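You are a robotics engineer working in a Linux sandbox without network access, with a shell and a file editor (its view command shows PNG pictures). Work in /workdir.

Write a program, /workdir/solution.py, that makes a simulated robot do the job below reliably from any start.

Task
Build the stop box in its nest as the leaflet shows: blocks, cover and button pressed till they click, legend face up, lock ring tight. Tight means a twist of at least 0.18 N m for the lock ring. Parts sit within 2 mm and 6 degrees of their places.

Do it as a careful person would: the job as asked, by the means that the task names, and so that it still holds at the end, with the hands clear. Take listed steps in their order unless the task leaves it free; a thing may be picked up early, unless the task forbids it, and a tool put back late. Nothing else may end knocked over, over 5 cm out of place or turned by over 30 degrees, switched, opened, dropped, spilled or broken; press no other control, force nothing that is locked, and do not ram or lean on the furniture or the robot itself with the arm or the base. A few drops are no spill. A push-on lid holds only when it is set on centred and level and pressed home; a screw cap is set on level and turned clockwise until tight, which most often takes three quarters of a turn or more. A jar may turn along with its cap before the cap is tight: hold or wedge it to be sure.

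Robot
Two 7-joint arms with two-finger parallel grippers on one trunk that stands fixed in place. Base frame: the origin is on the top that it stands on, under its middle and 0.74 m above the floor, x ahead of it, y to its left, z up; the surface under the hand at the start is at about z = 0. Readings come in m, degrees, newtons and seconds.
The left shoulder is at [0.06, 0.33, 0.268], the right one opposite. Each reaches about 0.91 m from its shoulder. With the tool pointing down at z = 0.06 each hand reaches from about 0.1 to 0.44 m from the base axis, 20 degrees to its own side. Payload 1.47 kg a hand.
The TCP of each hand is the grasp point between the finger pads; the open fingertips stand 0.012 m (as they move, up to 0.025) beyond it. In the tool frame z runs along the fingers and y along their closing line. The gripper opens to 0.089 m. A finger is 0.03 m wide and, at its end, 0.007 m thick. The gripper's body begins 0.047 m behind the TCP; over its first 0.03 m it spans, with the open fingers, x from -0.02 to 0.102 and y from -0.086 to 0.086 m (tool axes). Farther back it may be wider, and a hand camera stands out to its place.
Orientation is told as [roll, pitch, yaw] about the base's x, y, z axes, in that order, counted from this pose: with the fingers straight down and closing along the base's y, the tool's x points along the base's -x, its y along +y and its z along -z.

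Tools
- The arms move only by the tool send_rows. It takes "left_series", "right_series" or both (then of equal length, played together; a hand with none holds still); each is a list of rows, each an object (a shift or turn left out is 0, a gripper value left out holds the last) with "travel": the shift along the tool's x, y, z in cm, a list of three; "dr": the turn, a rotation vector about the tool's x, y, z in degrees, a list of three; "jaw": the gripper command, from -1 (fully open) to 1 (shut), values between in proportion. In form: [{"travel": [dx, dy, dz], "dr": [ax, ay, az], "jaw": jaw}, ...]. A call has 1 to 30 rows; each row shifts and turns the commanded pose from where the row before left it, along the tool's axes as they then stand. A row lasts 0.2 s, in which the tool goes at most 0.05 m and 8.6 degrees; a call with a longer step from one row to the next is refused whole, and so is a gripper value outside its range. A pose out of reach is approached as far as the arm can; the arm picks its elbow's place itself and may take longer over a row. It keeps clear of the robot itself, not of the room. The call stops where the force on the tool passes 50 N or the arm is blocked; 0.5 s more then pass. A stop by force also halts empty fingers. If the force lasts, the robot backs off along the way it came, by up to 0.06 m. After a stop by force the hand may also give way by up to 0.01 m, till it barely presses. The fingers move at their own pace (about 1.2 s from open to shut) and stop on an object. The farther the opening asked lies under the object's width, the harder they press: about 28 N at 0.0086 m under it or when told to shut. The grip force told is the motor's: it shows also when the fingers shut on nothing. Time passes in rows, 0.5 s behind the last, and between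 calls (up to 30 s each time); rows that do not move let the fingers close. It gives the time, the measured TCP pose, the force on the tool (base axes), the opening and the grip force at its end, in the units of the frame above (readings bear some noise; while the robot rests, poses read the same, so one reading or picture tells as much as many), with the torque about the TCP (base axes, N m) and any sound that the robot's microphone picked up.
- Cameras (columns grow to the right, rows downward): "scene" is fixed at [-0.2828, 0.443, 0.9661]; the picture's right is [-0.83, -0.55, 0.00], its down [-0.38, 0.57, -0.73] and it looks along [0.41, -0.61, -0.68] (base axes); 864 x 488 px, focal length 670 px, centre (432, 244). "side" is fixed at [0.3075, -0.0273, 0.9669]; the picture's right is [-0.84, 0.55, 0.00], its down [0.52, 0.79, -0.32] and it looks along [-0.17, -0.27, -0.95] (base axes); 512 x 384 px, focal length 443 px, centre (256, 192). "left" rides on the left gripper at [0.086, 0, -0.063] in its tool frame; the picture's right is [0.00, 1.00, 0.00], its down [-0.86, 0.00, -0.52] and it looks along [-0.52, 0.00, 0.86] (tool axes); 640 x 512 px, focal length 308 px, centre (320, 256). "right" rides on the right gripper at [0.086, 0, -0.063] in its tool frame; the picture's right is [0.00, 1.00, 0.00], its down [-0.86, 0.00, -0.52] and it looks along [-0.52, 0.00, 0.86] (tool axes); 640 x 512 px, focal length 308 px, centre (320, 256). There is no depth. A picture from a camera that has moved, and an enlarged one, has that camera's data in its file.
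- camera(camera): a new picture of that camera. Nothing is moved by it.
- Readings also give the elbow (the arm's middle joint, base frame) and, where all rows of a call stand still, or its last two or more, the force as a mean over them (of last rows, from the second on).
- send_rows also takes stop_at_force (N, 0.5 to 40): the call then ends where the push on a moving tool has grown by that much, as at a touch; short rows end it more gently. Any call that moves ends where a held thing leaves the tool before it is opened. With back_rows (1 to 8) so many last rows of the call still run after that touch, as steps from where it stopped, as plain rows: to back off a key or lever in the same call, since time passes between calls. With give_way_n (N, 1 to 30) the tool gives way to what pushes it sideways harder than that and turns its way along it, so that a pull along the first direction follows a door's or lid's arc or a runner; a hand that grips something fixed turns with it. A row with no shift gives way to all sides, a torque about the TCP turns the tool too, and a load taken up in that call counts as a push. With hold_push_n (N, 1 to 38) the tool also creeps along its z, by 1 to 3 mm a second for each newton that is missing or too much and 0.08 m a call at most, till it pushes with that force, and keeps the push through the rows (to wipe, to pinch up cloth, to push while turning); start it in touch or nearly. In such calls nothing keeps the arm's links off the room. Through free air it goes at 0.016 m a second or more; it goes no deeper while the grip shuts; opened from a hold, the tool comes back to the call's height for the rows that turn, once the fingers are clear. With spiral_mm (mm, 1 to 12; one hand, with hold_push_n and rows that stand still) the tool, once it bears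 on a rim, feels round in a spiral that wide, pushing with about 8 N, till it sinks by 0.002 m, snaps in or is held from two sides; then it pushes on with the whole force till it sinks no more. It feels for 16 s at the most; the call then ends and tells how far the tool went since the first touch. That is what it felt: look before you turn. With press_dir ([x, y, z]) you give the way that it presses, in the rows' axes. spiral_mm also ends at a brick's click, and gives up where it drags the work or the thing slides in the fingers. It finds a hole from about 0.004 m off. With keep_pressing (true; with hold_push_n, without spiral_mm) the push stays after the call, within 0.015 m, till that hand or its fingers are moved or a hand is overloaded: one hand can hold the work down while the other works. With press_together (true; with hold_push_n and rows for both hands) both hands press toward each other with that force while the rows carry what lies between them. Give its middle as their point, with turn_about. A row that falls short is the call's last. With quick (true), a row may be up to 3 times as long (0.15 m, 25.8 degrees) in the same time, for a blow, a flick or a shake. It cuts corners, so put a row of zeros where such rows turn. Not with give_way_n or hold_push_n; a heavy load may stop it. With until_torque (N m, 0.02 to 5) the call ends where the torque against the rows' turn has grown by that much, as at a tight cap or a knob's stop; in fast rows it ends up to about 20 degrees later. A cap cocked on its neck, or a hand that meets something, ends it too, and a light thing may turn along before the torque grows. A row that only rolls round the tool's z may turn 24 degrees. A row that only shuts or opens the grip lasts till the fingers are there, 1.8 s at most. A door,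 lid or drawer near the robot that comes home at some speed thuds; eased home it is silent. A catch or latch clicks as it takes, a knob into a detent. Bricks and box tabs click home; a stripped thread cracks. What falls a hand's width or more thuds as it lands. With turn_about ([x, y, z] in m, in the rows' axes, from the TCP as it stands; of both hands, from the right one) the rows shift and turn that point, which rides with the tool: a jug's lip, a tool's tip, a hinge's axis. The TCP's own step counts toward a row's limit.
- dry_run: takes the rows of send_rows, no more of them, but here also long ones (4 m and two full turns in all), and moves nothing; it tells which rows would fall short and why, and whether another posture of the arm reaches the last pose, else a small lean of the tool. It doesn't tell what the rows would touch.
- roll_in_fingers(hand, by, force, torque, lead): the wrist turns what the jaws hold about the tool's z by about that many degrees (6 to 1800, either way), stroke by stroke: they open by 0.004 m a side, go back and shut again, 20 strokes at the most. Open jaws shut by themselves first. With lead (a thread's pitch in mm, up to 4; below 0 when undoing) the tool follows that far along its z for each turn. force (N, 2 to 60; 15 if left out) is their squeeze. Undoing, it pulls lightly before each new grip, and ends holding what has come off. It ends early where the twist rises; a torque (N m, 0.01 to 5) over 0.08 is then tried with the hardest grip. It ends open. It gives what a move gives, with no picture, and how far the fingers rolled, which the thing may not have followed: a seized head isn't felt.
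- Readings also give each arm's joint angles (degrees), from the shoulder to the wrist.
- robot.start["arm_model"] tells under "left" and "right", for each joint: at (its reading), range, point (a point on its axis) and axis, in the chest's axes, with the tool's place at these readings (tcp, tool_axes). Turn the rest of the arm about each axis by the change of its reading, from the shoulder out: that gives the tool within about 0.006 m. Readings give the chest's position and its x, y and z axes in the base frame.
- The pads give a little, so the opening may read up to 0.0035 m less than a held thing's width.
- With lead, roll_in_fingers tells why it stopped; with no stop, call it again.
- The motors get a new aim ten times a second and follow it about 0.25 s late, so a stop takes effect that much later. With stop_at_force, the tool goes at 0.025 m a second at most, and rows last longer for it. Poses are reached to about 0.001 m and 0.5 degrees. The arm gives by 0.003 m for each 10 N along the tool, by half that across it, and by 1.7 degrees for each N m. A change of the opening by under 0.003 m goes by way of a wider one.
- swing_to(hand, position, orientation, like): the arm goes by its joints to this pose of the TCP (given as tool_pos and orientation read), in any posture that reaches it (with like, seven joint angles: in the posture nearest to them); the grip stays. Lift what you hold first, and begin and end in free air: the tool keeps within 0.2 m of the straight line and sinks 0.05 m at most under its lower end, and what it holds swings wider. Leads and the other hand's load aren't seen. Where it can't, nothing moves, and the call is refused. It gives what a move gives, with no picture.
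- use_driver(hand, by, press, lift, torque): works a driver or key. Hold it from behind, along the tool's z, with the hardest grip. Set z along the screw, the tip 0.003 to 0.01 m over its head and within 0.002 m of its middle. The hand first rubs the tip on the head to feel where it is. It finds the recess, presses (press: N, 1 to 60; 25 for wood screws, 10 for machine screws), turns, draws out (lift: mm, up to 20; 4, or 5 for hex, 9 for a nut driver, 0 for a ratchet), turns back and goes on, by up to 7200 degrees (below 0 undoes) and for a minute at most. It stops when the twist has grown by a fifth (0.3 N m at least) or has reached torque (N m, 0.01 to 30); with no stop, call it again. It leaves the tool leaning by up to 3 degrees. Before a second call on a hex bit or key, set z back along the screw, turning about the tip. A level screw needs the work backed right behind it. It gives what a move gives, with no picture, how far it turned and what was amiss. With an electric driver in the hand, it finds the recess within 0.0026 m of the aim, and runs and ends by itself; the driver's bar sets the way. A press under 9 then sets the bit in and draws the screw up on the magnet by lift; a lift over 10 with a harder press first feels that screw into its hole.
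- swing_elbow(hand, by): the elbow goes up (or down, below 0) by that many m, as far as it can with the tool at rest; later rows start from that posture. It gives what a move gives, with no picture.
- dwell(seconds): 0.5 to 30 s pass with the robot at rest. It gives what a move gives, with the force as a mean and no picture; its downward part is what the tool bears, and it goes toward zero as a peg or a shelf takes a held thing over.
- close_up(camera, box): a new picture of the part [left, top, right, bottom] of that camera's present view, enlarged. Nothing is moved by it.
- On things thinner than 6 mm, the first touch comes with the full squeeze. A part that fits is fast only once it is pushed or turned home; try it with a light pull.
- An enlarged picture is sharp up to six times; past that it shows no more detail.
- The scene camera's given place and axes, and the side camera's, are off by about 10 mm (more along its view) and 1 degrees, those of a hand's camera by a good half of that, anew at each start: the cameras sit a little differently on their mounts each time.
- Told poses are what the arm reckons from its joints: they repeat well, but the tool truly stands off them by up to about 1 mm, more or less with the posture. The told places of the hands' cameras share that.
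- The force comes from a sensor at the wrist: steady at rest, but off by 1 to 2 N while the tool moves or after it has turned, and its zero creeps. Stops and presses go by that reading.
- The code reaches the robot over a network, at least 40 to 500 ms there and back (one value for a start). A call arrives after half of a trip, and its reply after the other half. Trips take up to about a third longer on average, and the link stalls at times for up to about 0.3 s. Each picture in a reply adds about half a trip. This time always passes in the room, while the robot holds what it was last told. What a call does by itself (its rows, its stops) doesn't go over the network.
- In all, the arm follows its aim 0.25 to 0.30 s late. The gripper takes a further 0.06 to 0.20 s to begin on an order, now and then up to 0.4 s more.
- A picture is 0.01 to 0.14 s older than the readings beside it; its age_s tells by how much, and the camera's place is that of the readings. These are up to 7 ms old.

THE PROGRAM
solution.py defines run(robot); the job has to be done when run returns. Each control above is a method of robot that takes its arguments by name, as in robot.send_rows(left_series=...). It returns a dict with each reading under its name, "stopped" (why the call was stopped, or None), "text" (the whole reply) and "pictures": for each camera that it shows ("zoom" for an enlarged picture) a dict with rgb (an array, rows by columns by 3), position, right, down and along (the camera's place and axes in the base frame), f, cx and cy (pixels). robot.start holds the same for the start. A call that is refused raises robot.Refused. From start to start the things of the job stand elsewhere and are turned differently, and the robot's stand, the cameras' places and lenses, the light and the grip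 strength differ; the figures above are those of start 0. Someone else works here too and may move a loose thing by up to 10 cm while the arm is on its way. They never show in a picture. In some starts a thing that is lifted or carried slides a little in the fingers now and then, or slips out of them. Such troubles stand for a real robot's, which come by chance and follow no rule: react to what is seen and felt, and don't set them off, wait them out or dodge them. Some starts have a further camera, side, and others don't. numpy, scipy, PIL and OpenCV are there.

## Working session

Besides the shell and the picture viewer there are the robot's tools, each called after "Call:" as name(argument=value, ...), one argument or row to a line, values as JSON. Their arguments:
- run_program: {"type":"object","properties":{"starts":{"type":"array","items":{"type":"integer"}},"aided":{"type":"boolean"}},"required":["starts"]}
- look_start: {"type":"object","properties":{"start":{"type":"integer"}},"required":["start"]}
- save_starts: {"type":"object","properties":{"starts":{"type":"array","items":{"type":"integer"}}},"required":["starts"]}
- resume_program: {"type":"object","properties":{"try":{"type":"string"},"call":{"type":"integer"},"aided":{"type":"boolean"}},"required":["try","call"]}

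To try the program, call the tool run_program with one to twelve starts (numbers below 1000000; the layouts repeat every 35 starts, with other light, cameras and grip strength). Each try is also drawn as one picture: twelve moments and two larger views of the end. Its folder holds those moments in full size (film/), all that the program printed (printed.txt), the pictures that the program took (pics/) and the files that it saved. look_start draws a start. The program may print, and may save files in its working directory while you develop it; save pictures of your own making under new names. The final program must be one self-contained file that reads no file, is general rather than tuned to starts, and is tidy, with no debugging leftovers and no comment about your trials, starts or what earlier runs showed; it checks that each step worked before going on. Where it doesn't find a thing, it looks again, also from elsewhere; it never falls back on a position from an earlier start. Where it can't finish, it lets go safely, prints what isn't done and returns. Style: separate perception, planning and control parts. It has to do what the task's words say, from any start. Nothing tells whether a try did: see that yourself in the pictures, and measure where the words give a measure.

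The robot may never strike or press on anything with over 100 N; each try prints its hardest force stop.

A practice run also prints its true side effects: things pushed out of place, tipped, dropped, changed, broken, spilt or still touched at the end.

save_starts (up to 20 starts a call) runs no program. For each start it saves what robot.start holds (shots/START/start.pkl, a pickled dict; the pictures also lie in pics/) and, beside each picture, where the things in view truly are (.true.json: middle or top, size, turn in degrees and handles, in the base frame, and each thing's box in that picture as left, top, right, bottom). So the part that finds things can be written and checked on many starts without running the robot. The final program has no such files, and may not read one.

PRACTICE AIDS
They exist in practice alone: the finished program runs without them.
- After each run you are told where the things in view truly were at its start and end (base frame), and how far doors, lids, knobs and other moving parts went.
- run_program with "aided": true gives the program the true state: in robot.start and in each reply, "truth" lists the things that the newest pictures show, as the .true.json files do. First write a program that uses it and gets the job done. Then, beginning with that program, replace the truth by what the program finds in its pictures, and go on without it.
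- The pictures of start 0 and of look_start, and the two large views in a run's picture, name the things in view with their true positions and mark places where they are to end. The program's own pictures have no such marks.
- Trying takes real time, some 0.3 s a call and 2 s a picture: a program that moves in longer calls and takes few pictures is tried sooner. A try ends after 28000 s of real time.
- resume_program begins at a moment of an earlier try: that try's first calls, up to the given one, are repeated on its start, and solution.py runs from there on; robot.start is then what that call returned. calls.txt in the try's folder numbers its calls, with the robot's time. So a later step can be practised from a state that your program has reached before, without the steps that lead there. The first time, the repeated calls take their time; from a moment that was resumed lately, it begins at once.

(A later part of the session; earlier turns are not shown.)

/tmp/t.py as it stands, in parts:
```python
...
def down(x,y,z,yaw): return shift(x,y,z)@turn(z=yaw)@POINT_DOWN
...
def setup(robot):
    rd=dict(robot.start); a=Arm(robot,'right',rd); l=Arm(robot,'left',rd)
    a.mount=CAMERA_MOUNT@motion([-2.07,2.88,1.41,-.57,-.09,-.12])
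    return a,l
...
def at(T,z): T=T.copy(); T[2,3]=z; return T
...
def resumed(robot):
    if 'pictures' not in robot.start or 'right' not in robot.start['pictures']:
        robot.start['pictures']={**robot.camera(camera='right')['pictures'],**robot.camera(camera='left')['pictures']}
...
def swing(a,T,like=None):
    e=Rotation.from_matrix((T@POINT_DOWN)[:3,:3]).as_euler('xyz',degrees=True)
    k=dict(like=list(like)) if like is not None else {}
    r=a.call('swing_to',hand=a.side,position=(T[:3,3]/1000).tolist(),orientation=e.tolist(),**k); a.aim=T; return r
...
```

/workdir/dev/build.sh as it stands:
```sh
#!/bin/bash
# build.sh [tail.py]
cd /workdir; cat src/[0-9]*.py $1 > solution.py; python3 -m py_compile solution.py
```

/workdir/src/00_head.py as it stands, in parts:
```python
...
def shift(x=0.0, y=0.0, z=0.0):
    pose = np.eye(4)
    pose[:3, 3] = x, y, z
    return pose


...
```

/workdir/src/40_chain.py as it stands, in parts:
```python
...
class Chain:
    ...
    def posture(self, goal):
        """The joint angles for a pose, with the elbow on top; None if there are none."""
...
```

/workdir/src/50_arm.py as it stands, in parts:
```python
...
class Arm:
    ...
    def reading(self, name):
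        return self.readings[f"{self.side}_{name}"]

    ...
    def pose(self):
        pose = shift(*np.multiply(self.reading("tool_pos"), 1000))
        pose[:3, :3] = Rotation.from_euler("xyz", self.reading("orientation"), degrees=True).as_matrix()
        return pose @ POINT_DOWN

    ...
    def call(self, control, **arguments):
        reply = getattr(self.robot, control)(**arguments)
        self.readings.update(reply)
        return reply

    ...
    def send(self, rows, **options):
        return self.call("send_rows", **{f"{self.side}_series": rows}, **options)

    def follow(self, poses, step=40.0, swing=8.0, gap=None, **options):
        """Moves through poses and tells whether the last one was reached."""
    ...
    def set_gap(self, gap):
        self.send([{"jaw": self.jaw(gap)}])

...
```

```bash
cd /workdir; cut -c1-230 runs/018_start0/printed.txt | head -80
```

```text
start t 361.8 [ 283.8 -366.5  127.2] F [ 0.  -0.6 -0.5] T [0.09, 0.01, -0.01] gap 39.2 []
         [('cover', [283.0, -365.0, 60.0], 0, [29.0, 90.0]), ('button', [284.0, -366.0, 108.0], 0, [94.0, 122.0]), ('base', [283.0, -365.0, 21.0], 0, [6.0, 36.0])]
settle t 363.6 [ 283.4 -365.7  126. ] [0.1, 0.1, 89.8] err [ 0.4 -0.   0. ] F [ 0.  -0.6 -0.5] T [0.11, 0.01, 0.0] gap 39.2 26.6 J [-8.8, -45.6, -0.2, 171.4, -0.3, 54.2, 81.4] []
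settle t 364.4 [ 282.3 -366.1  125.8] [0.1, 0.1, 89.7] err [-0.7 -0.4 -0.2] F [-0.1 -0.5 -0.6] T [0.08, -0.01, 0.0] gap 39.2 27.2 J [-9.0, -45.9, -0.3, 171.6, -0.3, 54.4, 81.3] []
settle t 365.2 [ 283.4 -365.6  125.9] [0.1, 0.1, 89.8] err [ 0.4  0.1 -0.1] F [-0.3 -0.4 -0.6] T [0.06, -0.04, 0.01] gap 39.2 27.7 J [-8.8, -45.6, -0.1, 171.4, -0.3, 54.2, 81.4] []
down True t 366.8 [ 283.4 -365.7  115.7] F [ 0.  -0.2  0.3] T [0.03, 0.0, 0.0] gap 39.2 []
         [('cover', [283.0, -365.0, 60.0], 0, [29.0, 90.0]), ('button', [283.0, -365.0, 96.0], 0, [82.0, 110.0]), ('base', [283.0, -365.0, 21.0], 0, [6.0, 36.0])]
open t 368.6 [ 283.3 -365.7  115.6] F [ 0.1 -0.3  0.5] T [0.04, 0.02, 0.01] gap 50.0 []
         [('cover', [283.0, -365.0, 60.0], 0, [29.0, 90.0]), ('button', [283.0, -365.0, 93.0], 0, [79.0, 107.0]), ('base', [283.0, -365.0, 21.0], 0, [6.0, 36.0])]
         [('cover', [283.0, -365.0, 60.0], 0, [29.0, 90.0]), ('button', [283.0, -365.0, 93.0], 0, [79.0, 107.0]), ('base', [283.0, -365.0, 21.0], 0, [6.0, 36.0])]
press2 t 374.2 [ 283.9 -365.7  131.9] F [-0.2  0.2  0.7] T [-0.01, 0.01, 0.0] gap 0.0 ['stopped in row 8 (right hand): the force on the tool changed by as muc']
         [('cover', [283.0, -365.0, 60.0], 0, [29.0, 90.0]), ('button', [283.0, -365.0, 93.0], 0, [79.0, 107.0]), ('base', [283.0, -365.0, 21.0], 0, [6.0, 36.0])]
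press3 t 375.3 [ 284.  -365.7  131.9] F [-0.4 -0.1  0.6] T [0.02, -0.04, 0.0] gap 0.0 ['stopped in row 2 (right hand): the force on the tool changed by as muc']
         [('cover', [283.0, -365.0, 60.0], 0, [29.0, 90.0]), ('button', [283.0, -365.0, 93.0], 0, [79.0, 107.0]), ('base', [283.0, -365.0, 21.0], 0, [6.0, 36.0])]
press3 t 376.7 [ 283.9 -366.2  131.9] F [-0.2  0.3  1. ] T [0.0, 0.02, -0.01] gap 0.0 ['stopped in row 4 (right hand): the force on the tool changed by as muc']
         [('cover', [283.0, -365.0, 60.0], 0, [29.0, 90.0]), ('button', [283.0, -365.0, 93.0], 0, [79.0, 107.0]), ('base', [283.0, -365.0, 21.0], 0, [6.0, 36.0])]
press3 t 377.8 [ 283.5 -365.5  131.9] F [0.1 0.  0.4] T [-0.02, 0.03, 0.01] gap 0.0 ['heard: snap', 'stopped in row 2 (right hand): the force on the tool changed by as muc']
         [('cover', [283.0, -365.0, 60.0], 0, [29.0, 90.0]), ('button', [283.0, -365.0, 93.0], 0, [79.0, 107.0]), ('base', [283.0, -365.0, 21.0], 0, [6.0, 36.0])]
press4 t 379.2 [ 283.8 -365.6  131.9] F [0.  0.3 0.3] T [-0.04, -0.02, 0.01] gap 0.0 ['stopped in row 4 (right hand): the force on the tool changed by as muc']
         [('cover', [283.0, -365.0, 60.0], 0, [29.0, 90.0]), ('button', [283.0, -365.0, 93.0], 0, [79.0, 107.0]), ('base', [283.0, -365.0, 21.0], 0, [6.0, 36.0])]
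press4 t 380.5 [ 283.9 -365.7  131.9] F [-0.4 -0.5  0.2] T [0.06, 0.0, 0.0] gap 0.0 ['stopped in row 3 (right hand): the force on the tool changed by as muc']
         [('cover', [283.0, -365.0, 60.0], 0, [29.0, 90.0]), ('button', [283.0, -365.0, 93.0], 0, [79.0, 107.0]), ('base', [283.0, -365.0, 21.0], 0, [6.0, 36.0])]
lift t 381.6 [ 282.8 -366.   149.7] F [ 0.3 -0.1  0.1] T [0.02, 0.05, 0.0] gap 0.0 []
         [('cover', [283.0, -365.0, 60.0], 0, [29.0, 90.0]), ('button', [283.0, -365.0, 93.0], 0, [79.0, 107.0]), ('base', [283.0, -365.0, 21.0], 0, [6.0, 36.0])]
shut t 386.6 [ 282.6 -365.7  111. ] F [ 1.4 -0.4  1.1] T [0.04, 0.0, 0.01] gap 39.2 []
         [('cover', [282.0, -365.0, 60.0], 0, [29.0, 90.0]), ('button', [282.0, -365.0, 93.0], 0, [79.0, 108.0]), ('base', [283.0, -365.0, 21.0], 0, [6.0, 36.0])]
pull t 388.1 [ 282.2 -365.9  113.6] F [ 1.3 -0.5 -2.8] T [0.11, -0.16, 0.01] gap 39.2 []
         [('cover', [282.0, -365.0, 62.0], 1, [32.0, 93.0]), ('button', [282.0, -365.0, 96.0], 0, [82.0, 110.0]), ('base', [283.0, -365.0, 24.0], 1, [9.0, 39.0])]
back t 389.5 [ 282.5 -365.9  110.8] F [ 1.5 -1.9  1.7] T [0.02, -0.03, 0.01] gap 39.2 []
         [('cover', [282.0, -365.0, 60.0], 0, [29.0, 90.0]), ('button', [282.0, -365.0, 93.0], 0, [79.0, 108.0]), ('base', [283.0, -365.0, 21.0], 0, [6.0, 36.0])]
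side t 390.4 [ 282.8 -366.   110.7] F [ 1.5 -0.9  2.6] T [0.05, 0.05, 0.01] gap 39.2 []
         [('cover', [283.0, -365.0, 60.0], 0, [29.0, 90.0]), ('button', [283.0, -365.0, 93.0], 0, [79.0, 107.0]), ('base', [283.0, -365.0, 21.0], 0, [6.0, 36.0])]
side t 391.3 [ 282.7 -366.   110.7] F [ 0.9 -0.8  1.1] T [0.06, 0.01, 0.02] gap 39.2 []
         [('cover', [282.0, -365.0, 60.0], 0, [29.0, 90.0]), ('button', [283.0, -365.0, 93.0], 0, [79.0, 107.0]), ('base', [283.0, -365.0, 21.0], 0, [6.0, 36.0])]
side t 392.1 [ 283.5 -365.5  110.9] F [-0.5 -1.2  0.8] T [0.05, 0.07, 0.02] gap 39.2 []
         [('cover', [283.0, -365.0, 60.0], 0, [29.0, 90.0]), ('button', [283.0, -365.0, 93.0], 0, [79.0, 107.0]), ('base', [283.0, -365.0, 21.0], 0, [6.0, 36.0])]
side t 393.0 [ 283.8 -366.2  111. ] F [-0.5  0.5  0.2] T [0.08, 0.07, -0.01] gap 39.2 []
         [('cover', [283.0, -365.0, 60.0], 0, [29.0, 90.0]), ('button', [284.0, -366.0, 93.0], 0, [79.0, 107.0]), ('base', [283.0, -365.0, 21.0], 0, [6.0, 36.0])]
side t 393.9 [ 284.  -365.9  111. ] F [-2.2 -1.9  0.7] T [0.04, 0.11, 0.01] gap 39.2 []
         [('cover', [283.0, -365.0, 60.0], 0, [29.0, 90.0]), ('button', [284.0, -365.0, 93.0], 0, [79.0, 107.0]), ('base', [283.0, -365.0, 21.0], 0, [6.0, 36.0])]
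side t 394.7 [ 284.3 -366.   111.1] F [-3.3  0.1  2. ] T [0.06, 0.17, 0.0] gap 39.2 []
         [('cover', [284.0, -365.0, 60.0], 0, [29.0, 90.0]), ('button', [284.0, -366.0, 93.0], 0, [79.0, 107.0]), ('base', [283.0, -365.0, 21.0], 0, [6.0, 36.0])]
side t 395.6 [ 284.9 -365.9  111.3] F [-6.1 -1.3  5.8] T [0.04, 0.29, 0.0] gap 39.2 []
         [('cover', [284.0, -365.0, 60.0], 1, [29.0, 91.0]), ('button', [284.0, -365.0, 94.0], 0, [79.0, 108.0]), ('base', [283.0, -365.0, 21.0], 1, [6.0, 37.0])]
side t 396.5 [ 284.9 -365.8  111.3] F [-6.1 -1.1  5.7] T [0.02, 0.31, 0.0] gap 39.2 []
         [('cover', [284.0, -365.0, 60.0], 1, [29.0, 91.0]), ('button', [284.0, -365.0, 94.0], 0, [79.0, 108.0]), ('base', [283.0, -365.0, 21.0], 1, [6.0, 37.0])]
side t 397.4 [ 285.1 -365.7  111.4] F [-6.4 -1.7  5.9] T [0.03, 0.38, 0.01] gap 39.2 []
         [('cover', [284.0, -365.0, 60.0], 1, [29.0, 91.0]), ('button', [285.0, -365.0, 94.0], 1, [79.0, 108.0]), ('base', [283.0, -365.0, 21.0], 1, [6.0, 37.0])]
side t 398.2 [ 285.4 -365.9  111.5] F [-7.5  0.6  6.5] T [0.11, 0.43, 0.01] gap 39.2 []
         [('cover', [284.0, -365.0, 60.0], 1, [29.0, 91.0]), ('button', [285.0, -366.0, 94.0], 1, [79.0, 108.0]), ('base', [284.0, -365.0, 21.0], 1, [6.0, 37.0])]
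back t 399.1 [ 283.8 -366.   110.9] F [-3.7 -0.7  3.1] T [-0.05, 0.4, 0.06] gap 39.2 []
         [('cover', [283.0, -365.0, 60.0], 0, [29.0, 90.0]), ('button', [284.0, -366.0, 93.0], 0, [79.0, 107.0]), ('base', [283.0, -365.0, 21.0], 0, [6.0, 36.0])]
up 1.5 t 400.0 [ 283.6 -365.6  111. ] F [-1.9 -1.6 -1.2] T [-0.05, 0.31, 0.04] gap 39.2 []
         [('cover', [283.0, -365.0, 60.0], 0, [29.0, 90.0]), ('button', [283.0, -365.0, 93.0], 0, [79.0, 107.0]), ('base', [283.0, -365.0, 21.0], 0, [6.0, 36.0])]
down t 401.3 [ 283.6 -365.6  110.9] F [-2.   0.7  0.4] T [-0.01, 0.24, 0.01] gap 39.2 ['stopped in row 3 (right hand): the force on the tool changed by as muc']
         [('cover', [283.0, -365.0, 60.0], 0, [29.0, 90.0]), ('button', [283.0, -365.0, 93.0], 0, [79.0, 107.0]), ('base', [283.0, -365.0, 21.0], 0, [6.0, 36.0])]
up 3 t 402.3 [ 283.4 -365.9  113.1] F [-1.6  0.1 -2.6] T [-0.03, 0.11, 0.0] gap 39.2 []
         [('cover', [283.0, -365.0, 62.0], 0, [31.0, 93.0]), ('button', [283.0, -365.0, 96.0], 0, [81.0, 110.0]), ('base', [283.0, -365.0, 23.0], 0, [8.0, 38.0])]
down t 404.0 [ 284.  -365.9  110.9] F [-1.6  0.2  0.3] T [-0.11, 0.24, 0.01] gap 39.2 ['stopped in row 4 (right hand): the force on the tool changed by as muc']
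         [('cover', [283.0, -365.0, 60.0], 0, [29.0, 90.0]), ('button', [284.0, -365.0, 93.0], 0, [79.0, 107.0]), ('base', [283.0, -365.0, 21.0], 0, [6.0, 36.0])]
up 6 t 405.2 [ 282.6 -365.5  115.5] F [-2.   0.3 -1.6] T [0.09, 0.28, -0.07] gap 39.2 []
         [('cover', [283.0, -365.0, 64.0], 0, [34.0, 95.0]), ('button', [283.0, -365.0, 98.0], 1, [84.0, 112.0]), ('base', [283.0, -365.0, 26.0], 0, [11.0, 41.0])]
down t 407.1 [ 283.4 -365.6  111. ] F [-1.3  0.   0.4] T [0.09, 0.26, 0.0] gap 39.2 ['stopped in row 5 (right hand): the force on the tool changed by as muc']
         [('cover', [283.0, -365.0, 60.0], 0, [29.0, 90.0]), ('button', [283.0, -365.0, 93.0], 0, [79.0, 108.0]), ('base', [283.0, -365.0, 21.0], 0, [6.0, 36.0])]
up 10 t 408.6 [ 282.2 -365.5  120.9] F [ 0.   0.1 -1.9] T [-0.02, 0.0, 0.02] gap 39.2 []
         [('cover', [283.0, -365.0, 70.0], 1, [39.0, 101.0]), ('button', [282.0, -365.0, 103.0], 1, [89.0, 118.0]), ('base', [283.0, -365.0, 31.0], 1, [16.0, 47.0])]
down t 410.0 [ 282.8 -365.5  119.9] F [-0.5  0.5 -2.4] T [-0.05, 0.04, -0.01] gap 39.2 ['stopped in row 4 (right hand): the force on the tool changed by as muc']
         [('cover', [283.0, -365.0, 69.0], 1, [38.0, 100.0]), ('button', [283.0, -365.0, 102.0], 1, [88.0, 117.0]), ('base', [283.0, -365.0, 30.0], 1, [15.0, 46.0])]
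up 16 t 411.3 [ 283.  -365.7  127.2] F [ 0.2  0.2 -2.2] T [-0.03, 0.04, 0.0] gap 39.2 []
         [('cover', [283.0, -365.0, 76.0], 0, [45.0, 107.0]), ('button', [283.0, -365.0, 110.0], 0, [96.0, 124.0]), ('base', [283.0, -365.0, 37.0], 0, [22.0, 53.0])]
down t 413.3 [ 283.2 -365.3  120.3] F [ 0.2  0.  -1.9] T [0.01, 0.03, 0.0] gap 39.2 ['stopped in row 7 (right hand): the force on the tool changed by as muc']
         [('cover', [283.0, -365.0, 69.0], 0, [39.0, 100.0]), ('button', [283.0, -365.0, 103.0], 0, [89.0, 117.0]), ('base', [283.0, -365.0, 31.0], 0, [16.0, 46.0])]
up 25 t 415.2 [ 283.1 -366.2  135.9] F [ 0.1  0.  -2.3] T [0.01, 0.01, 0.0] gap 39.2 []
         [('cover', [283.0, -365.0, 85.0], 0, [54.0, 116.0]), ('button', [283.0, -366.0, 118.0], 0, [104.0, 133.0]), ('base', [283.0, -365.0, 46.0], 0, [31.0, 62.0])]
down t 418.8 [ 284.  -366.4  110.6] F [-1.9  1.   4.4] T [-0.02, 0.21, -0.01] gap 39.2 []
         [('cover', [283.0, -365.0, 60.0], 0, [29.0, 90.0]), ('button', [284.0, -366.0, 93.0], 0, [79.0, 107.0]), ('base', [283.0, -365.0, 21.0], 0, [6.0, 36.0])]
open t 420.5 [ 283.7 -366.3  110.7] F [ 0.2 -0.1  0.3] T [0.0, 0.02, 0.0] gap 59.9 []
         [('cover', [283.0, -365.0, 60.0], 0, [29.0, 90.0]), ('button', [283.0, -366.0, 93.0], 0, [79.0, 107.0]), ('base', [283.0, -365.0, 21.0], 0, [6.0, 36.0])]
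```

```bash
cd /workdir/dev && cat >> exp_common.py <<'EOF'
def slog(a,tag):
    r=a.readings; extra=[l[:40] for l in r['text'].split('\n') if l.startswith(('heard','stopped'))]
    print(tag,'t',r['t'],a.pose[:3,3],'F',a.force,'T',a.reading('torque'),'gap %.1f'%a.gap,extra)
def br(a,keys=('base','box cover','button')):
    r=a.call('camera',camera=a.side)
    print('        ',[(t['name'].split()[-1],[round(c*1000) for c in t['centre']],t['tilt'],[round(c*1000) for c in t['foot_top_z']]) for t in r['truth'] if any(k in t['name'] for k in keys)])
EOF
cat > e9.py <<'EOF'
def run(robot):
    resumed(robot); a,l=setup(robot); slog(a,'start'); br(a)
    a.set_gap(60); a.swing(down(283.2,-365.6,130,90),a.chain.posture(down(283.2,-365.6,130,90)))
    T=down(283.2,-365.6,111,90); a.follow([T],step=10); a.set_gap(0); slog(a,'shut')
    for h in (2,4,7,10,14,20,30):
        a.follow([shift(z=h)@T],step=3); slog(a,'up %g'%h); br(a)
        a.follow([shift(z=-4)@T],step=2,stop_at_force=8); slog(a,'down'); br(a)
        if 'snap' in a.readings['text']: break
        r=a.send([{}]*4,hold_push_n=10); a.aim=a.pose; slog(a,'push'); br(a)
        if 'snap' in a.readings['text']: break
        r=a.send([{}]*4,hold_push_n=1); a.aim=a.pose
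    a.follow([shift(z=6)@T],step=3); slog(a,'pull'); br(a)
    a.follow([shift(z=-4)@T],step=2,stop_at_force=4); slog(a,'down'); br(a)
    a.set_gap(60); slog(a,'open'); br(a)
    a.follow([at(a.aim,170)],step=15)
EOF
cat exp_common.py e9.py > /tmp/t.py; ./build.sh /tmp/t.py
```

```text
(no output)
```

Call:
resume_program(
  try="016_start0",
  call=303,
  aided=true,
)

```text
start 0: the program ran to its end; ended at 429 s after 63 calls; force stops 0; side effects: none; picture: runs/019_start0/film.png
truly, at the start (base frame, m): cable gland middle [0.176, -0.045, 0.01], turned -157.0 degrees; legend plate middle [0.308, -0.06, 0.018], turned -90.0 degrees; stop box cover middle [0.198, -0.572, 0.031], turned 65.0 degrees; lock ring middle [0.346, -0.152, 0.005], turned 32.0 degrees; mushroom button middle [0.166, -0.233, 0.014], turned 140.0 degrees; red contact block middle [0.219, -0.1, 0.022], turned 74.0 degrees; green contact block middle [0.384, -0.247, 0.022], turned 71.0 degrees; red contact block middle [0.422, -0.38, 0.022], turned -62.0 degrees; leaflet middle [0.571, -0.2, 0.133], turned -89.0 degrees; stop box base middle [0.283, -0.365, 0.021], turned -90.0 degrees; worn brake disc middle [0.233, 0.09, 0.008], turned -80.0 degrees; leaflet middle [0.572, 0.295, 0.133], turned -90.0 degrees
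truly, at the end (base frame, m): cable gland middle [0.283, -0.41, 0.025], turned -90.0 degrees; legend plate middle [0.283, -0.366, 0.065], turned -91.0 degrees; stop box cover middle [0.283, -0.366, 0.061], turned 90.0 degrees; lock ring middle [0.283, -0.366, 0.071], turned -11.0 degrees; mushroom button middle [0.283, -0.366, 0.093], turned 99.0 degrees; stop box base middle [0.283, -0.365, 0.021], turned -90.0 degrees; joint cover middle [0.273, 0.225, 0.083], turned -90.0 degrees; leaflet middle [0.572, 0.295, 0.133], turned -90.0 degrees; leaflet middle [0.571, -0.2, 0.133], turned -89.0 degrees; worn brake disc middle [0.233, 0.09, 0.008], turned -80.0 degrees
t hand): the force']
         [('cover', [284, -365, 60], 0, [29, 90]), ('button', [284, -366, 92], 0, [78, 106]), ('base', [283, -365, 21], 0, [6, 36])]
push t 403.7 [ 284.1 -365.7  111. ] F [-3.3 -1.3  9.4] T [-0.02, 0.2, 0.03] gap 39.2 []
         [('cover', [284, -366, 59], 0, [29, 90]), ('button', [284, -366, 92], 0, [78, 106]), ('base', [283, -365, 21], 0, [6, 36])]
up 20 t 407.1 [ 283.5 -365.4  131. ] F [-0.1 -0.5 -0.9] T [0.06, -0.02, -0.01] gap 39.2 []
         [('cover', [283, -365, 79], 0, [49, 110]), ('button', [283, -365, 112], 0, [98, 126]), ('base', [283, -365, 21], 0, [6, 36])]
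down t 410.3 [ 283.9 -365.5  111.2] F [-0.6  1.1  0.8] T [-0.13, 0.0, 0.0] gap 39.2 ['stopped in row 12 (right hand): the forc']
         [('cover', [284, -365, 60], 0, [29, 90]), ('button', [284, -365, 92], 0, [78, 106]), ('base', [283, -365, 21], 0, [6, 36])]
push t 411.8 [ 283.9 -365.7  111.1] F [-2.9  3.3  9.5] T [0.07, 0.22, 0.02] gap 39.2 []
         [('cover', [284, -366, 59], 0, [29, 90]), ('button', [284, -366, 92], 0, [78, 106]), ('base', [283, -365, 21], 0, [6, 36])]
up 30 t 415.9 [ 283.1 -365.9  141.9] F [ 0.2 -0.3 -1.2] T [0.03, 0.03, 0.0] gap 39.2 []
         [('cover', [283, -366, 90], 0, [60, 121]), ('button', [283, -366, 123], 0, [109, 137]), ('base', [283, -365, 21], 0, [6, 36])]
down t 420.1 [ 283.9 -365.6  111.1] F [-0.5  0.3  0.6] T [-0.04, 0.07, 0.0] gap 39.2 ['stopped in row 17 (right hand): the forc']
         [('cover', [284, -365, 60], 0, [29, 90]), ('button', [284, -365, 92], 0, [78, 106]), ('base', [283, -365, 21], 0, [6, 36])]
push t 421.6 [ 283.9 -366.   111. ] F [-2.8  2.6  9.2] T [0.01, 0.18, 0.01] gap 39.2 []
         [('cover', [284, -366, 59], 0, [29, 90]), ('button', [284, -366, 92], 0, [78, 106]), ('base', [283, -365, 21], 0, [6, 36])]
pull t 424.1 [ 283.2 -366.3  116.7] F [ 0.1  0.2 -0.8] T [-0.04, 0.0, 0.01] gap 39.2 []
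         [('cover', [283, -366, 65], 1, [34, 96]), ('button', [283, -366, 98], 1, [84, 112]), ('base', [283, -365, 21], 0, [6, 36])]
down t 425.7 [ 283.7 -366.1  112.3] F [-0.1 -0.2  0.1] T [0.01, 0.01, -0.01] gap 39.2 ['stopped in row 5 (right hand): the force']
         [('cover', [283, -366, 61], 0, [30, 92]), ('button', [283, -366, 93], 0, [79, 108]), ('base', [283, -365, 21], 0, [6, 36])]
open t 427.2 [ 283.6 -366.1  112.2] F [ 0.  -0.2  0.1] T [0.03, -0.01, -0.01] gap 59.9 []
         [('cover', [283, -366, 61], 0, [30, 91]), ('button', [283, -366, 93], 0, [79, 107]), ('base', [283, -365, 21], 0, [6, 36])]
```

```bash
cd /workdir; cut -c1-200 runs/019_start0/printed.txt | head -80
```

```text
start t 369.3 [ 284.1 -366.1  111.4] F [-1.5  0.6  0.6] T [0.04, 0.02, -0.01] gap 39.2 []
         [('cover', [284, -366, 60], 0, [29, 90]), ('button', [284, -366, 92], 0, [78, 106]), ('base', [283, -365, 21], 0, [6, 36])]
shut t 374.4 [ 283.3 -366.   111.2] F [-0.4  0.1  0.2] T [0.0, -0.02, 0.01] gap 39.2 []
up 2 t 375.2 [ 283.2 -365.6  112.6] F [-0.1 -0.1 -1.1] T [0.02, -0.02, 0.0] gap 39.2 []
         [('cover', [283, -366, 61], 0, [31, 92]), ('button', [283, -366, 94], 0, [80, 108]), ('base', [283, -365, 21], 0, [6, 36])]
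down t 376.6 [ 284.2 -365.8  111.2] F [-1.1  0.2  0.8] T [-0.01, 0.02, 0.0] gap 39.2 ['stopped in row 3 (right hand): the force']
         [('cover', [284, -366, 60], 0, [29, 90]), ('button', [284, -366, 92], 0, [78, 106]), ('base', [283, -365, 21], 0, [6, 36])]
push t 378.1 [ 284.3 -365.6  111.1] F [-5.  -1.5 10.2] T [-0.07, 0.16, 0.0] gap 39.2 []
         [('cover', [284, -366, 59], 0, [29, 90]), ('button', [284, -365, 92], 0, [78, 106]), ('base', [283, -365, 21], 0, [6, 36])]
up 4 t 380.6 [ 282.4 -365.4  115.2] F [-0.1  0.4 -1. ] T [-0.05, -0.02, 0.0] gap 39.2 []
         [('cover', [282, -365, 64], 0, [33, 95]), ('button', [282, -365, 96], 0, [82, 110]), ('base', [283, -365, 21], 0, [6, 36])]
down t 382.2 [ 283.1 -365.7  111.4] F [0.3 0.7 0.9] T [0.01, -0.01, 0.0] gap 39.2 ['stopped in row 4 (right hand): the force']
         [('cover', [283, -366, 60], 0, [29, 90]), ('button', [283, -366, 92], 0, [78, 106]), ('base', [283, -365, 21], 0, [6, 36])]
push t 383.7 [ 283.5 -365.5  111.1] F [-1.   0.4  9.1] T [0.0, 0.23, 0.0] gap 39.2 []
         [('cover', [283, -365, 59], 0, [29, 90]), ('button', [283, -365, 92], 0, [78, 106]), ('base', [283, -365, 21], 0, [6, 36])]
up 7 t 386.5 [ 282.8 -365.4  117.9] F [ 0.1 -0.2 -0.7] T [0.05, 0.01, -0.01] gap 39.2 []
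         [('cover', [283, -365, 66], 0, [36, 97]), ('button', [283, -365, 99], 0, [85, 113]), ('base', [283, -365, 21], 0, [6, 36])]
down t 388.6 [ 283.7 -365.5  111.1] F [-0.5  0.2  0.7] T [-0.02, 0.07, 0.0] gap 39.2 ['stopped in row 6 (right hand): the force']
         [('cover', [284, -365, 60], 0, [29, 90]), ('button', [284, -365, 92], 0, [78, 106]), ('base', [283, -365, 21], 0, [6, 36])]
push t 390.0 [ 283.8 -365.6  111. ] F [-2.   0.1  8.8] T [-0.01, 0.21, 0.04] gap 39.2 []
         [('cover', [284, -366, 59], 0, [29, 90]), ('button', [284, -366, 92], 0, [78, 106]), ('base', [283, -365, 21], 0, [6, 36])]
up 10 t 392.9 [ 283.  -365.   119.9] F [-0.1  0.2 -1. ] T [-0.03, -0.02, 0.0] gap 39.2 []
         [('cover', [283, -365, 68], 0, [38, 99]), ('button', [283, -365, 101], 0, [87, 115]), ('base', [283, -365, 21], 0, [6, 36])]
down t 395.1 [ 283.7 -365.3  111.1] F [-0.7  0.2  0.8] T [-0.01, 0.07, 0.02] gap 39.2 ['stopped in row 7 (right hand): the force']
         [('cover', [284, -365, 60], 0, [29, 90]), ('button', [284, -365, 92], 0, [78, 106]), ('base', [283, -365, 21], 0, [6, 36])]
push t 396.5 [ 283.8 -365.3  111. ] F [-2.8  2.1  9.2] T [0.01, 0.22, 0.05] gap 39.2 []
         [('cover', [284, -365, 59], 0, [29, 90]), ('button', [284, -365, 92], 0, [78, 106]), ('base', [283, -365, 21], 0, [6, 36])]
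up 14 t 399.6 [ 282.9 -365.7  125.2] F [ 0.   0.1 -1.1] T [-0.01, 0.01, 0.01] gap 39.2 []
         [('cover', [283, -365, 73], 0, [43, 104]), ('button', [283, -365, 106], 0, [92, 120]), ('base', [283, -365, 21], 0, [6, 36])]
down t 402.2 [ 283.9 -365.8  111.1] F [-0.5  0.   1.2] T [-0.01, 0.05, 0.01] gap 39.2 ['stopped in row 9 (right hand): the force']
         [('cover', [284, -365, 60], 0, [29, 90]), ('button', [284, -366, 92], 0, [78, 106]), ('base', [283, -365, 21], 0, [6, 36])]
push t 403.7 [ 284.1 -365.7  111. ] F [-3.3 -1.3  9.4] T [-0.02, 0.2, 0.03] gap 39.2 []
         [('cover', [284, -366, 59], 0, [29, 90]), ('button', [284, -366, 92], 0, [78, 106]), ('base', [283, -365, 21], 0, [6, 36])]
up 20 t 407.1 [ 283.5 -365.4  131. ] F [-0.1 -0.5 -0.9] T [0.06, -0.02, -0.01] gap 39.2 []
         [('cover', [283, -365, 79], 0, [49, 110]), ('button', [283, -365, 112], 0, [98, 126]), ('base', [283, -365, 21], 0, [6, 36])]
down t 410.3 [ 283.9 -365.5  111.2] F [-0.6  1.1  0.8] T [-0.13, 0.0, 0.0] gap 39.2 ['stopped in row 12 (right hand): the forc']
         [('cover', [284, -365, 60], 0, [29, 90]), ('button', [284, -365, 92], 0, [78, 106]), ('base', [283, -365, 21], 0, [6, 36])]
push t 411.8 [ 283.9 -365.7  111.1] F [-2.9  3.3  9.5] T [0.07, 0.22, 0.02] gap 39.2 []
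         [('cover', [284, -366, 59], 0, [29, 90]), ('button', [284, -366, 92], 0, [78, 106]), ('base', [283, -365, 21], 0, [6, 36])]
up 30 t 415.9 [ 283.1 -365.9  141.9] F [ 0.2 -0.3 -1.2] T [0.03, 0.03, 0.0] gap 39.2 []
         [('cover', [283, -366, 90], 0, [60, 121]), ('button', [283, -366, 123], 0, [109, 137]), ('base', [283, -365, 21], 0, [6, 36])]
down t 420.1 [ 283.9 -365.6  111.1] F [-0.5  0.3  0.6] T [-0.04, 0.07, 0.0] gap 39.2 ['stopped in row 17 (right hand): the forc']
         [('cover', [284, -365, 60], 0, [29, 90]), ('button', [284, -365, 92], 0, [78, 106]), ('base', [283, -365, 21], 0, [6, 36])]
push t 421.6 [ 283.9 -366.   111. ] F [-2.8  2.6  9.2] T [0.01, 0.18, 0.01] gap 39.2 []
         [('cover', [284, -366, 59], 0, [29, 90]), ('button', [284, -366, 92], 0, [78, 106]), ('base', [283, -365, 21], 0, [6, 36])]
pull t 424.1 [ 283.2 -366.3  116.7] F [ 0.1  0.2 -0.8] T [-0.04, 0.0, 0.01] gap 39.2 []
         [('cover', [283, -366, 65], 1, [34, 96]), ('button', [283, -366, 98], 1, [84, 112]), ('base', [283, -365, 21], 0, [6, 36])]
down t 425.7 [ 283.7 -366.1  112.3] F [-0.1 -0.2  0.1] T [0.01, 0.01, -0.01] gap 39.2 ['stopped in row 5 (right hand): the force']
         [('cover', [283, -366, 61], 0, [30, 92]), ('button', [283, -366, 93], 0, [79, 108]), ('base', [283, -365, 21], 0, [6, 36])]
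open t 427.2 [ 283.6 -366.1  112.2] F [ 0.  -0.2  0.1] T [0.03, -0.01, -0.01] gap 59.9 []
         [('cover', [283, -366, 61], 0, [30, 91]), ('button', [283, -366, 93], 0, [79, 107]), ('base', [283, -365, 21], 0, [6, 36])]
```

```bash
cd /workdir; for r in 006 007 008 009 011 012 013; do echo "== $r"; grep -B2 -A1 -E "snap|pop" runs/${r}_start0/printed.txt | sed -E 's/ J \[[^]]*\]//; s/err \[[^]]*\] //' | cut -c1-220 | head -50; done
```

```text
== 006
touch t 19.8 [ 284.7 -349.4   61.5] [1.2, -0.3, 90.7] F [-0.1  0.1  0.2] T [0.0, -0.01, 0.0] gap 34.0 27.7 ["stopped in row 7 (right hand): the force on the tool changed by as much as was asked; the commanded pose now li
push10 t 21.6 [ 284.8 -349.3   60.8] [0.9, -0.4, 90.6] F [-3.9 -2.   9.9] T [0.05, -0.03, -0.01] gap 34.0 27.9 []
push20 t 23.4 [ 284.9 -349.5   60.4] [0.8, -0.7, 90.9] F [-8.   1.9 18.7] T [0.22, -0.06, 0.09] gap 34.0 28.3 ['heard: snap']
push30 t 25.2 [ 284.9 -349.5   60.3] [0.8, -0.7, 90.8] F [-11.4  -1.6  26.9] T [0.25, 0.03, 0.08] gap 34.0 27.6 []
open t 27.2 [ 284.6 -349.4   61.2] [0.8, -0.7, 90.8] F [ 0.2  0.1 -0.1] T [-0.01, 0.02, 0.01] gap 43.9 0.0 ['heard: pop']
lift t 28.6 [ 283.6 -348.5  100.9] [0.8, -0.3, 90.8] F [0.5 0.1 0.2] T [0.0, 0.07, 0.01] gap 43.9 0.0 []
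--
goal z [ 284.42 -374.16   58.6 ]
touch t 41.0 [ 284.7 -373.7   64.5] [1.3, -0.4, 90.9] F [-0.8  1.4 -0.6] T [0.03, -0.03, -0.02] gap 34.0 27.8 ["stopped in row 4 (right hand): the force on the tool changed by as much as was asked; the commanded pose now
push10 t 42.8 [ 284.7 -373.9   59.1] [1.2, -0.6, 90.9] F [-3.   3.5  8.3] T [0.17, 0.04, -0.03] gap 34.0 28.2 ['heard: snap']
push20 t 44.6 [ 284.8 -373.9   59. ] [1.3, -0.6, 90.9] F [-9.   4.4 20.6] T [0.19, 0.13, -0.03] gap 34.0 28.4 []
== 007
== 008
== 009
down t 102.0 [ 283.2 -388.8   84.9] [0.1, -0.1, 89.8] F [ 0.1  0.2 -0.3] T [-0.02, 0.02, -0.01] gap 14.4 0.0 []
goal [ 283.31 -388.86   72.93]
touch t 104.0 [ 284.  -389.3   75.8] [0.1, -0.1, 89.7] F [-0.5  0.   1. ] T [0.04, 0.0, 0.0] gap 14.4 0.1 ['heard: snap', "stopped in row 7 (right hand): the force on the tool changed by as much as was asked; the command
push6 t 105.4 [ 284.2 -389.2   75.7] [-0.1, -0.1, 89.7] F [0.3 0.1 4.3] T [0.01, 0.0, -0.01] gap 14.4 0.0 []
--
down t 115.3 [ 283.2 -365.8   84.5] [-0.1, -0.1, 90.0] F [ 0.3 -0.1 -0.1] T [0.02, 0.03, 0.0] gap 14.0 0.1 []
goal [ 283.37 -365.66   72.93]
touch t 117.2 [ 283.4 -365.8   76.4] [-0.2, -0.1, 90.0] F [0.1 0.1 0.2] T [-0.02, 0.02, 0.0] gap 14.0 0.1 ['heard: snap', "stopped in row 7 (right hand): the force on the tool changed by as much as was asked; the command
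push6 t 118.6 [ 284.2 -365.9   75.8] [-0.3, 0.0, 90.0] F [-0.3 -0.1  4.3] T [-0.02, 0.04, -0.01] gap 14.0 0.2 []
== 011
above t 170.3 [ 283.3 -366.2   74. ] [-0.2, -0.1, 90.1] F [-0.1 -0.1 -0.7] T [0.01, -0.03, 0.0] gap 68.0 27.6 []
touch t 172.5 [ 283.5 -366.    62.1] [-0.1, 0.0, 90.1] F [0.1 0.2 0.9] T [-0.01, 0.0, 0.0] gap 68.0 27.8 ["stopped in row 7 (right hand): the force on the tool changed by as much as was asked; the commanded pose now lies
push6 t 173.9 [ 283.7 -365.7   60.9] [-0.1, 0.1, 90.1] F [-2.8  1.2  5.8] T [-0.05, -0.04, -0.02] gap 68.0 27.6 ['heard: snap']
ease t 175.3 [ 283.7 -365.7   60.9] [-0.1, 0.1, 90.1] F [-1.6  0.5  3.6] T [-0.05, -0.02, 0.0] gap 68.0 27.6 []
== 012
chest position: [-0.0001, 0.0001, 0.2681]
chest axes: [[1.0, 0.0, 0.0], [0.0, 1.0, -0.0001], [0.0, 0.0001, 1.0]]
roll t 222.4 [ 284.2 -366.8  101.1] [0.6, -0.1, 49.8] F [-1.2  0.2  0.7] T [0.07, -0.07, -0.03] gap 32.8 27.6 ['heard: pop', 'fingers rolled: 40.0', 'strokes: 1', 'stopped: it has come off its thread and is still held']
   {'name': 'legend plate', 'centre': [0.284, -0.366, 0.064], 'size': [0.058, 0.058, 0.003], 'yaw': -90.0, 'tilt': 0, 'foot_top_z': [0.062, 0.066]}
== 013
     [('plate', [0.284, -0.365, 0.064], -90.0, 0, [0.062, 0.065]), ('cover', [0.283, -0.365, 0.06], 90.0, 0, [0.029, 0.09]), ('ring', [0.283, -0.365, 0.073], -119.0, 0, [0.068, 0.078]), ('button', [0.166, -0.233, 0.014],
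118.33186054229736
roll t 385.9 [ 282.2 -366.2   93.6] [-1.2, 0.0, 81.4] F [0.4 0.3 0.9] T [-0.03, -0.05, -0.03] gap 32.8 27.8 ['heard: pop', 'fingers rolled: 589.0', 'strokes: 6', 'stopped: it has come off its thread and is still held']
     [('plate', [0.283, -0.365, 0.064], -89.0, 0, [0.062, 0.065]), ('cover', [0.283, -0.365, 0.06], 91.0, 0, [0.029, 0.09]), ('ring', [0.283, -0.365, 0.07], -5.0, 0, [0.065, 0.075]), ('button', [0.166, -0.233, 0.014], 14
```

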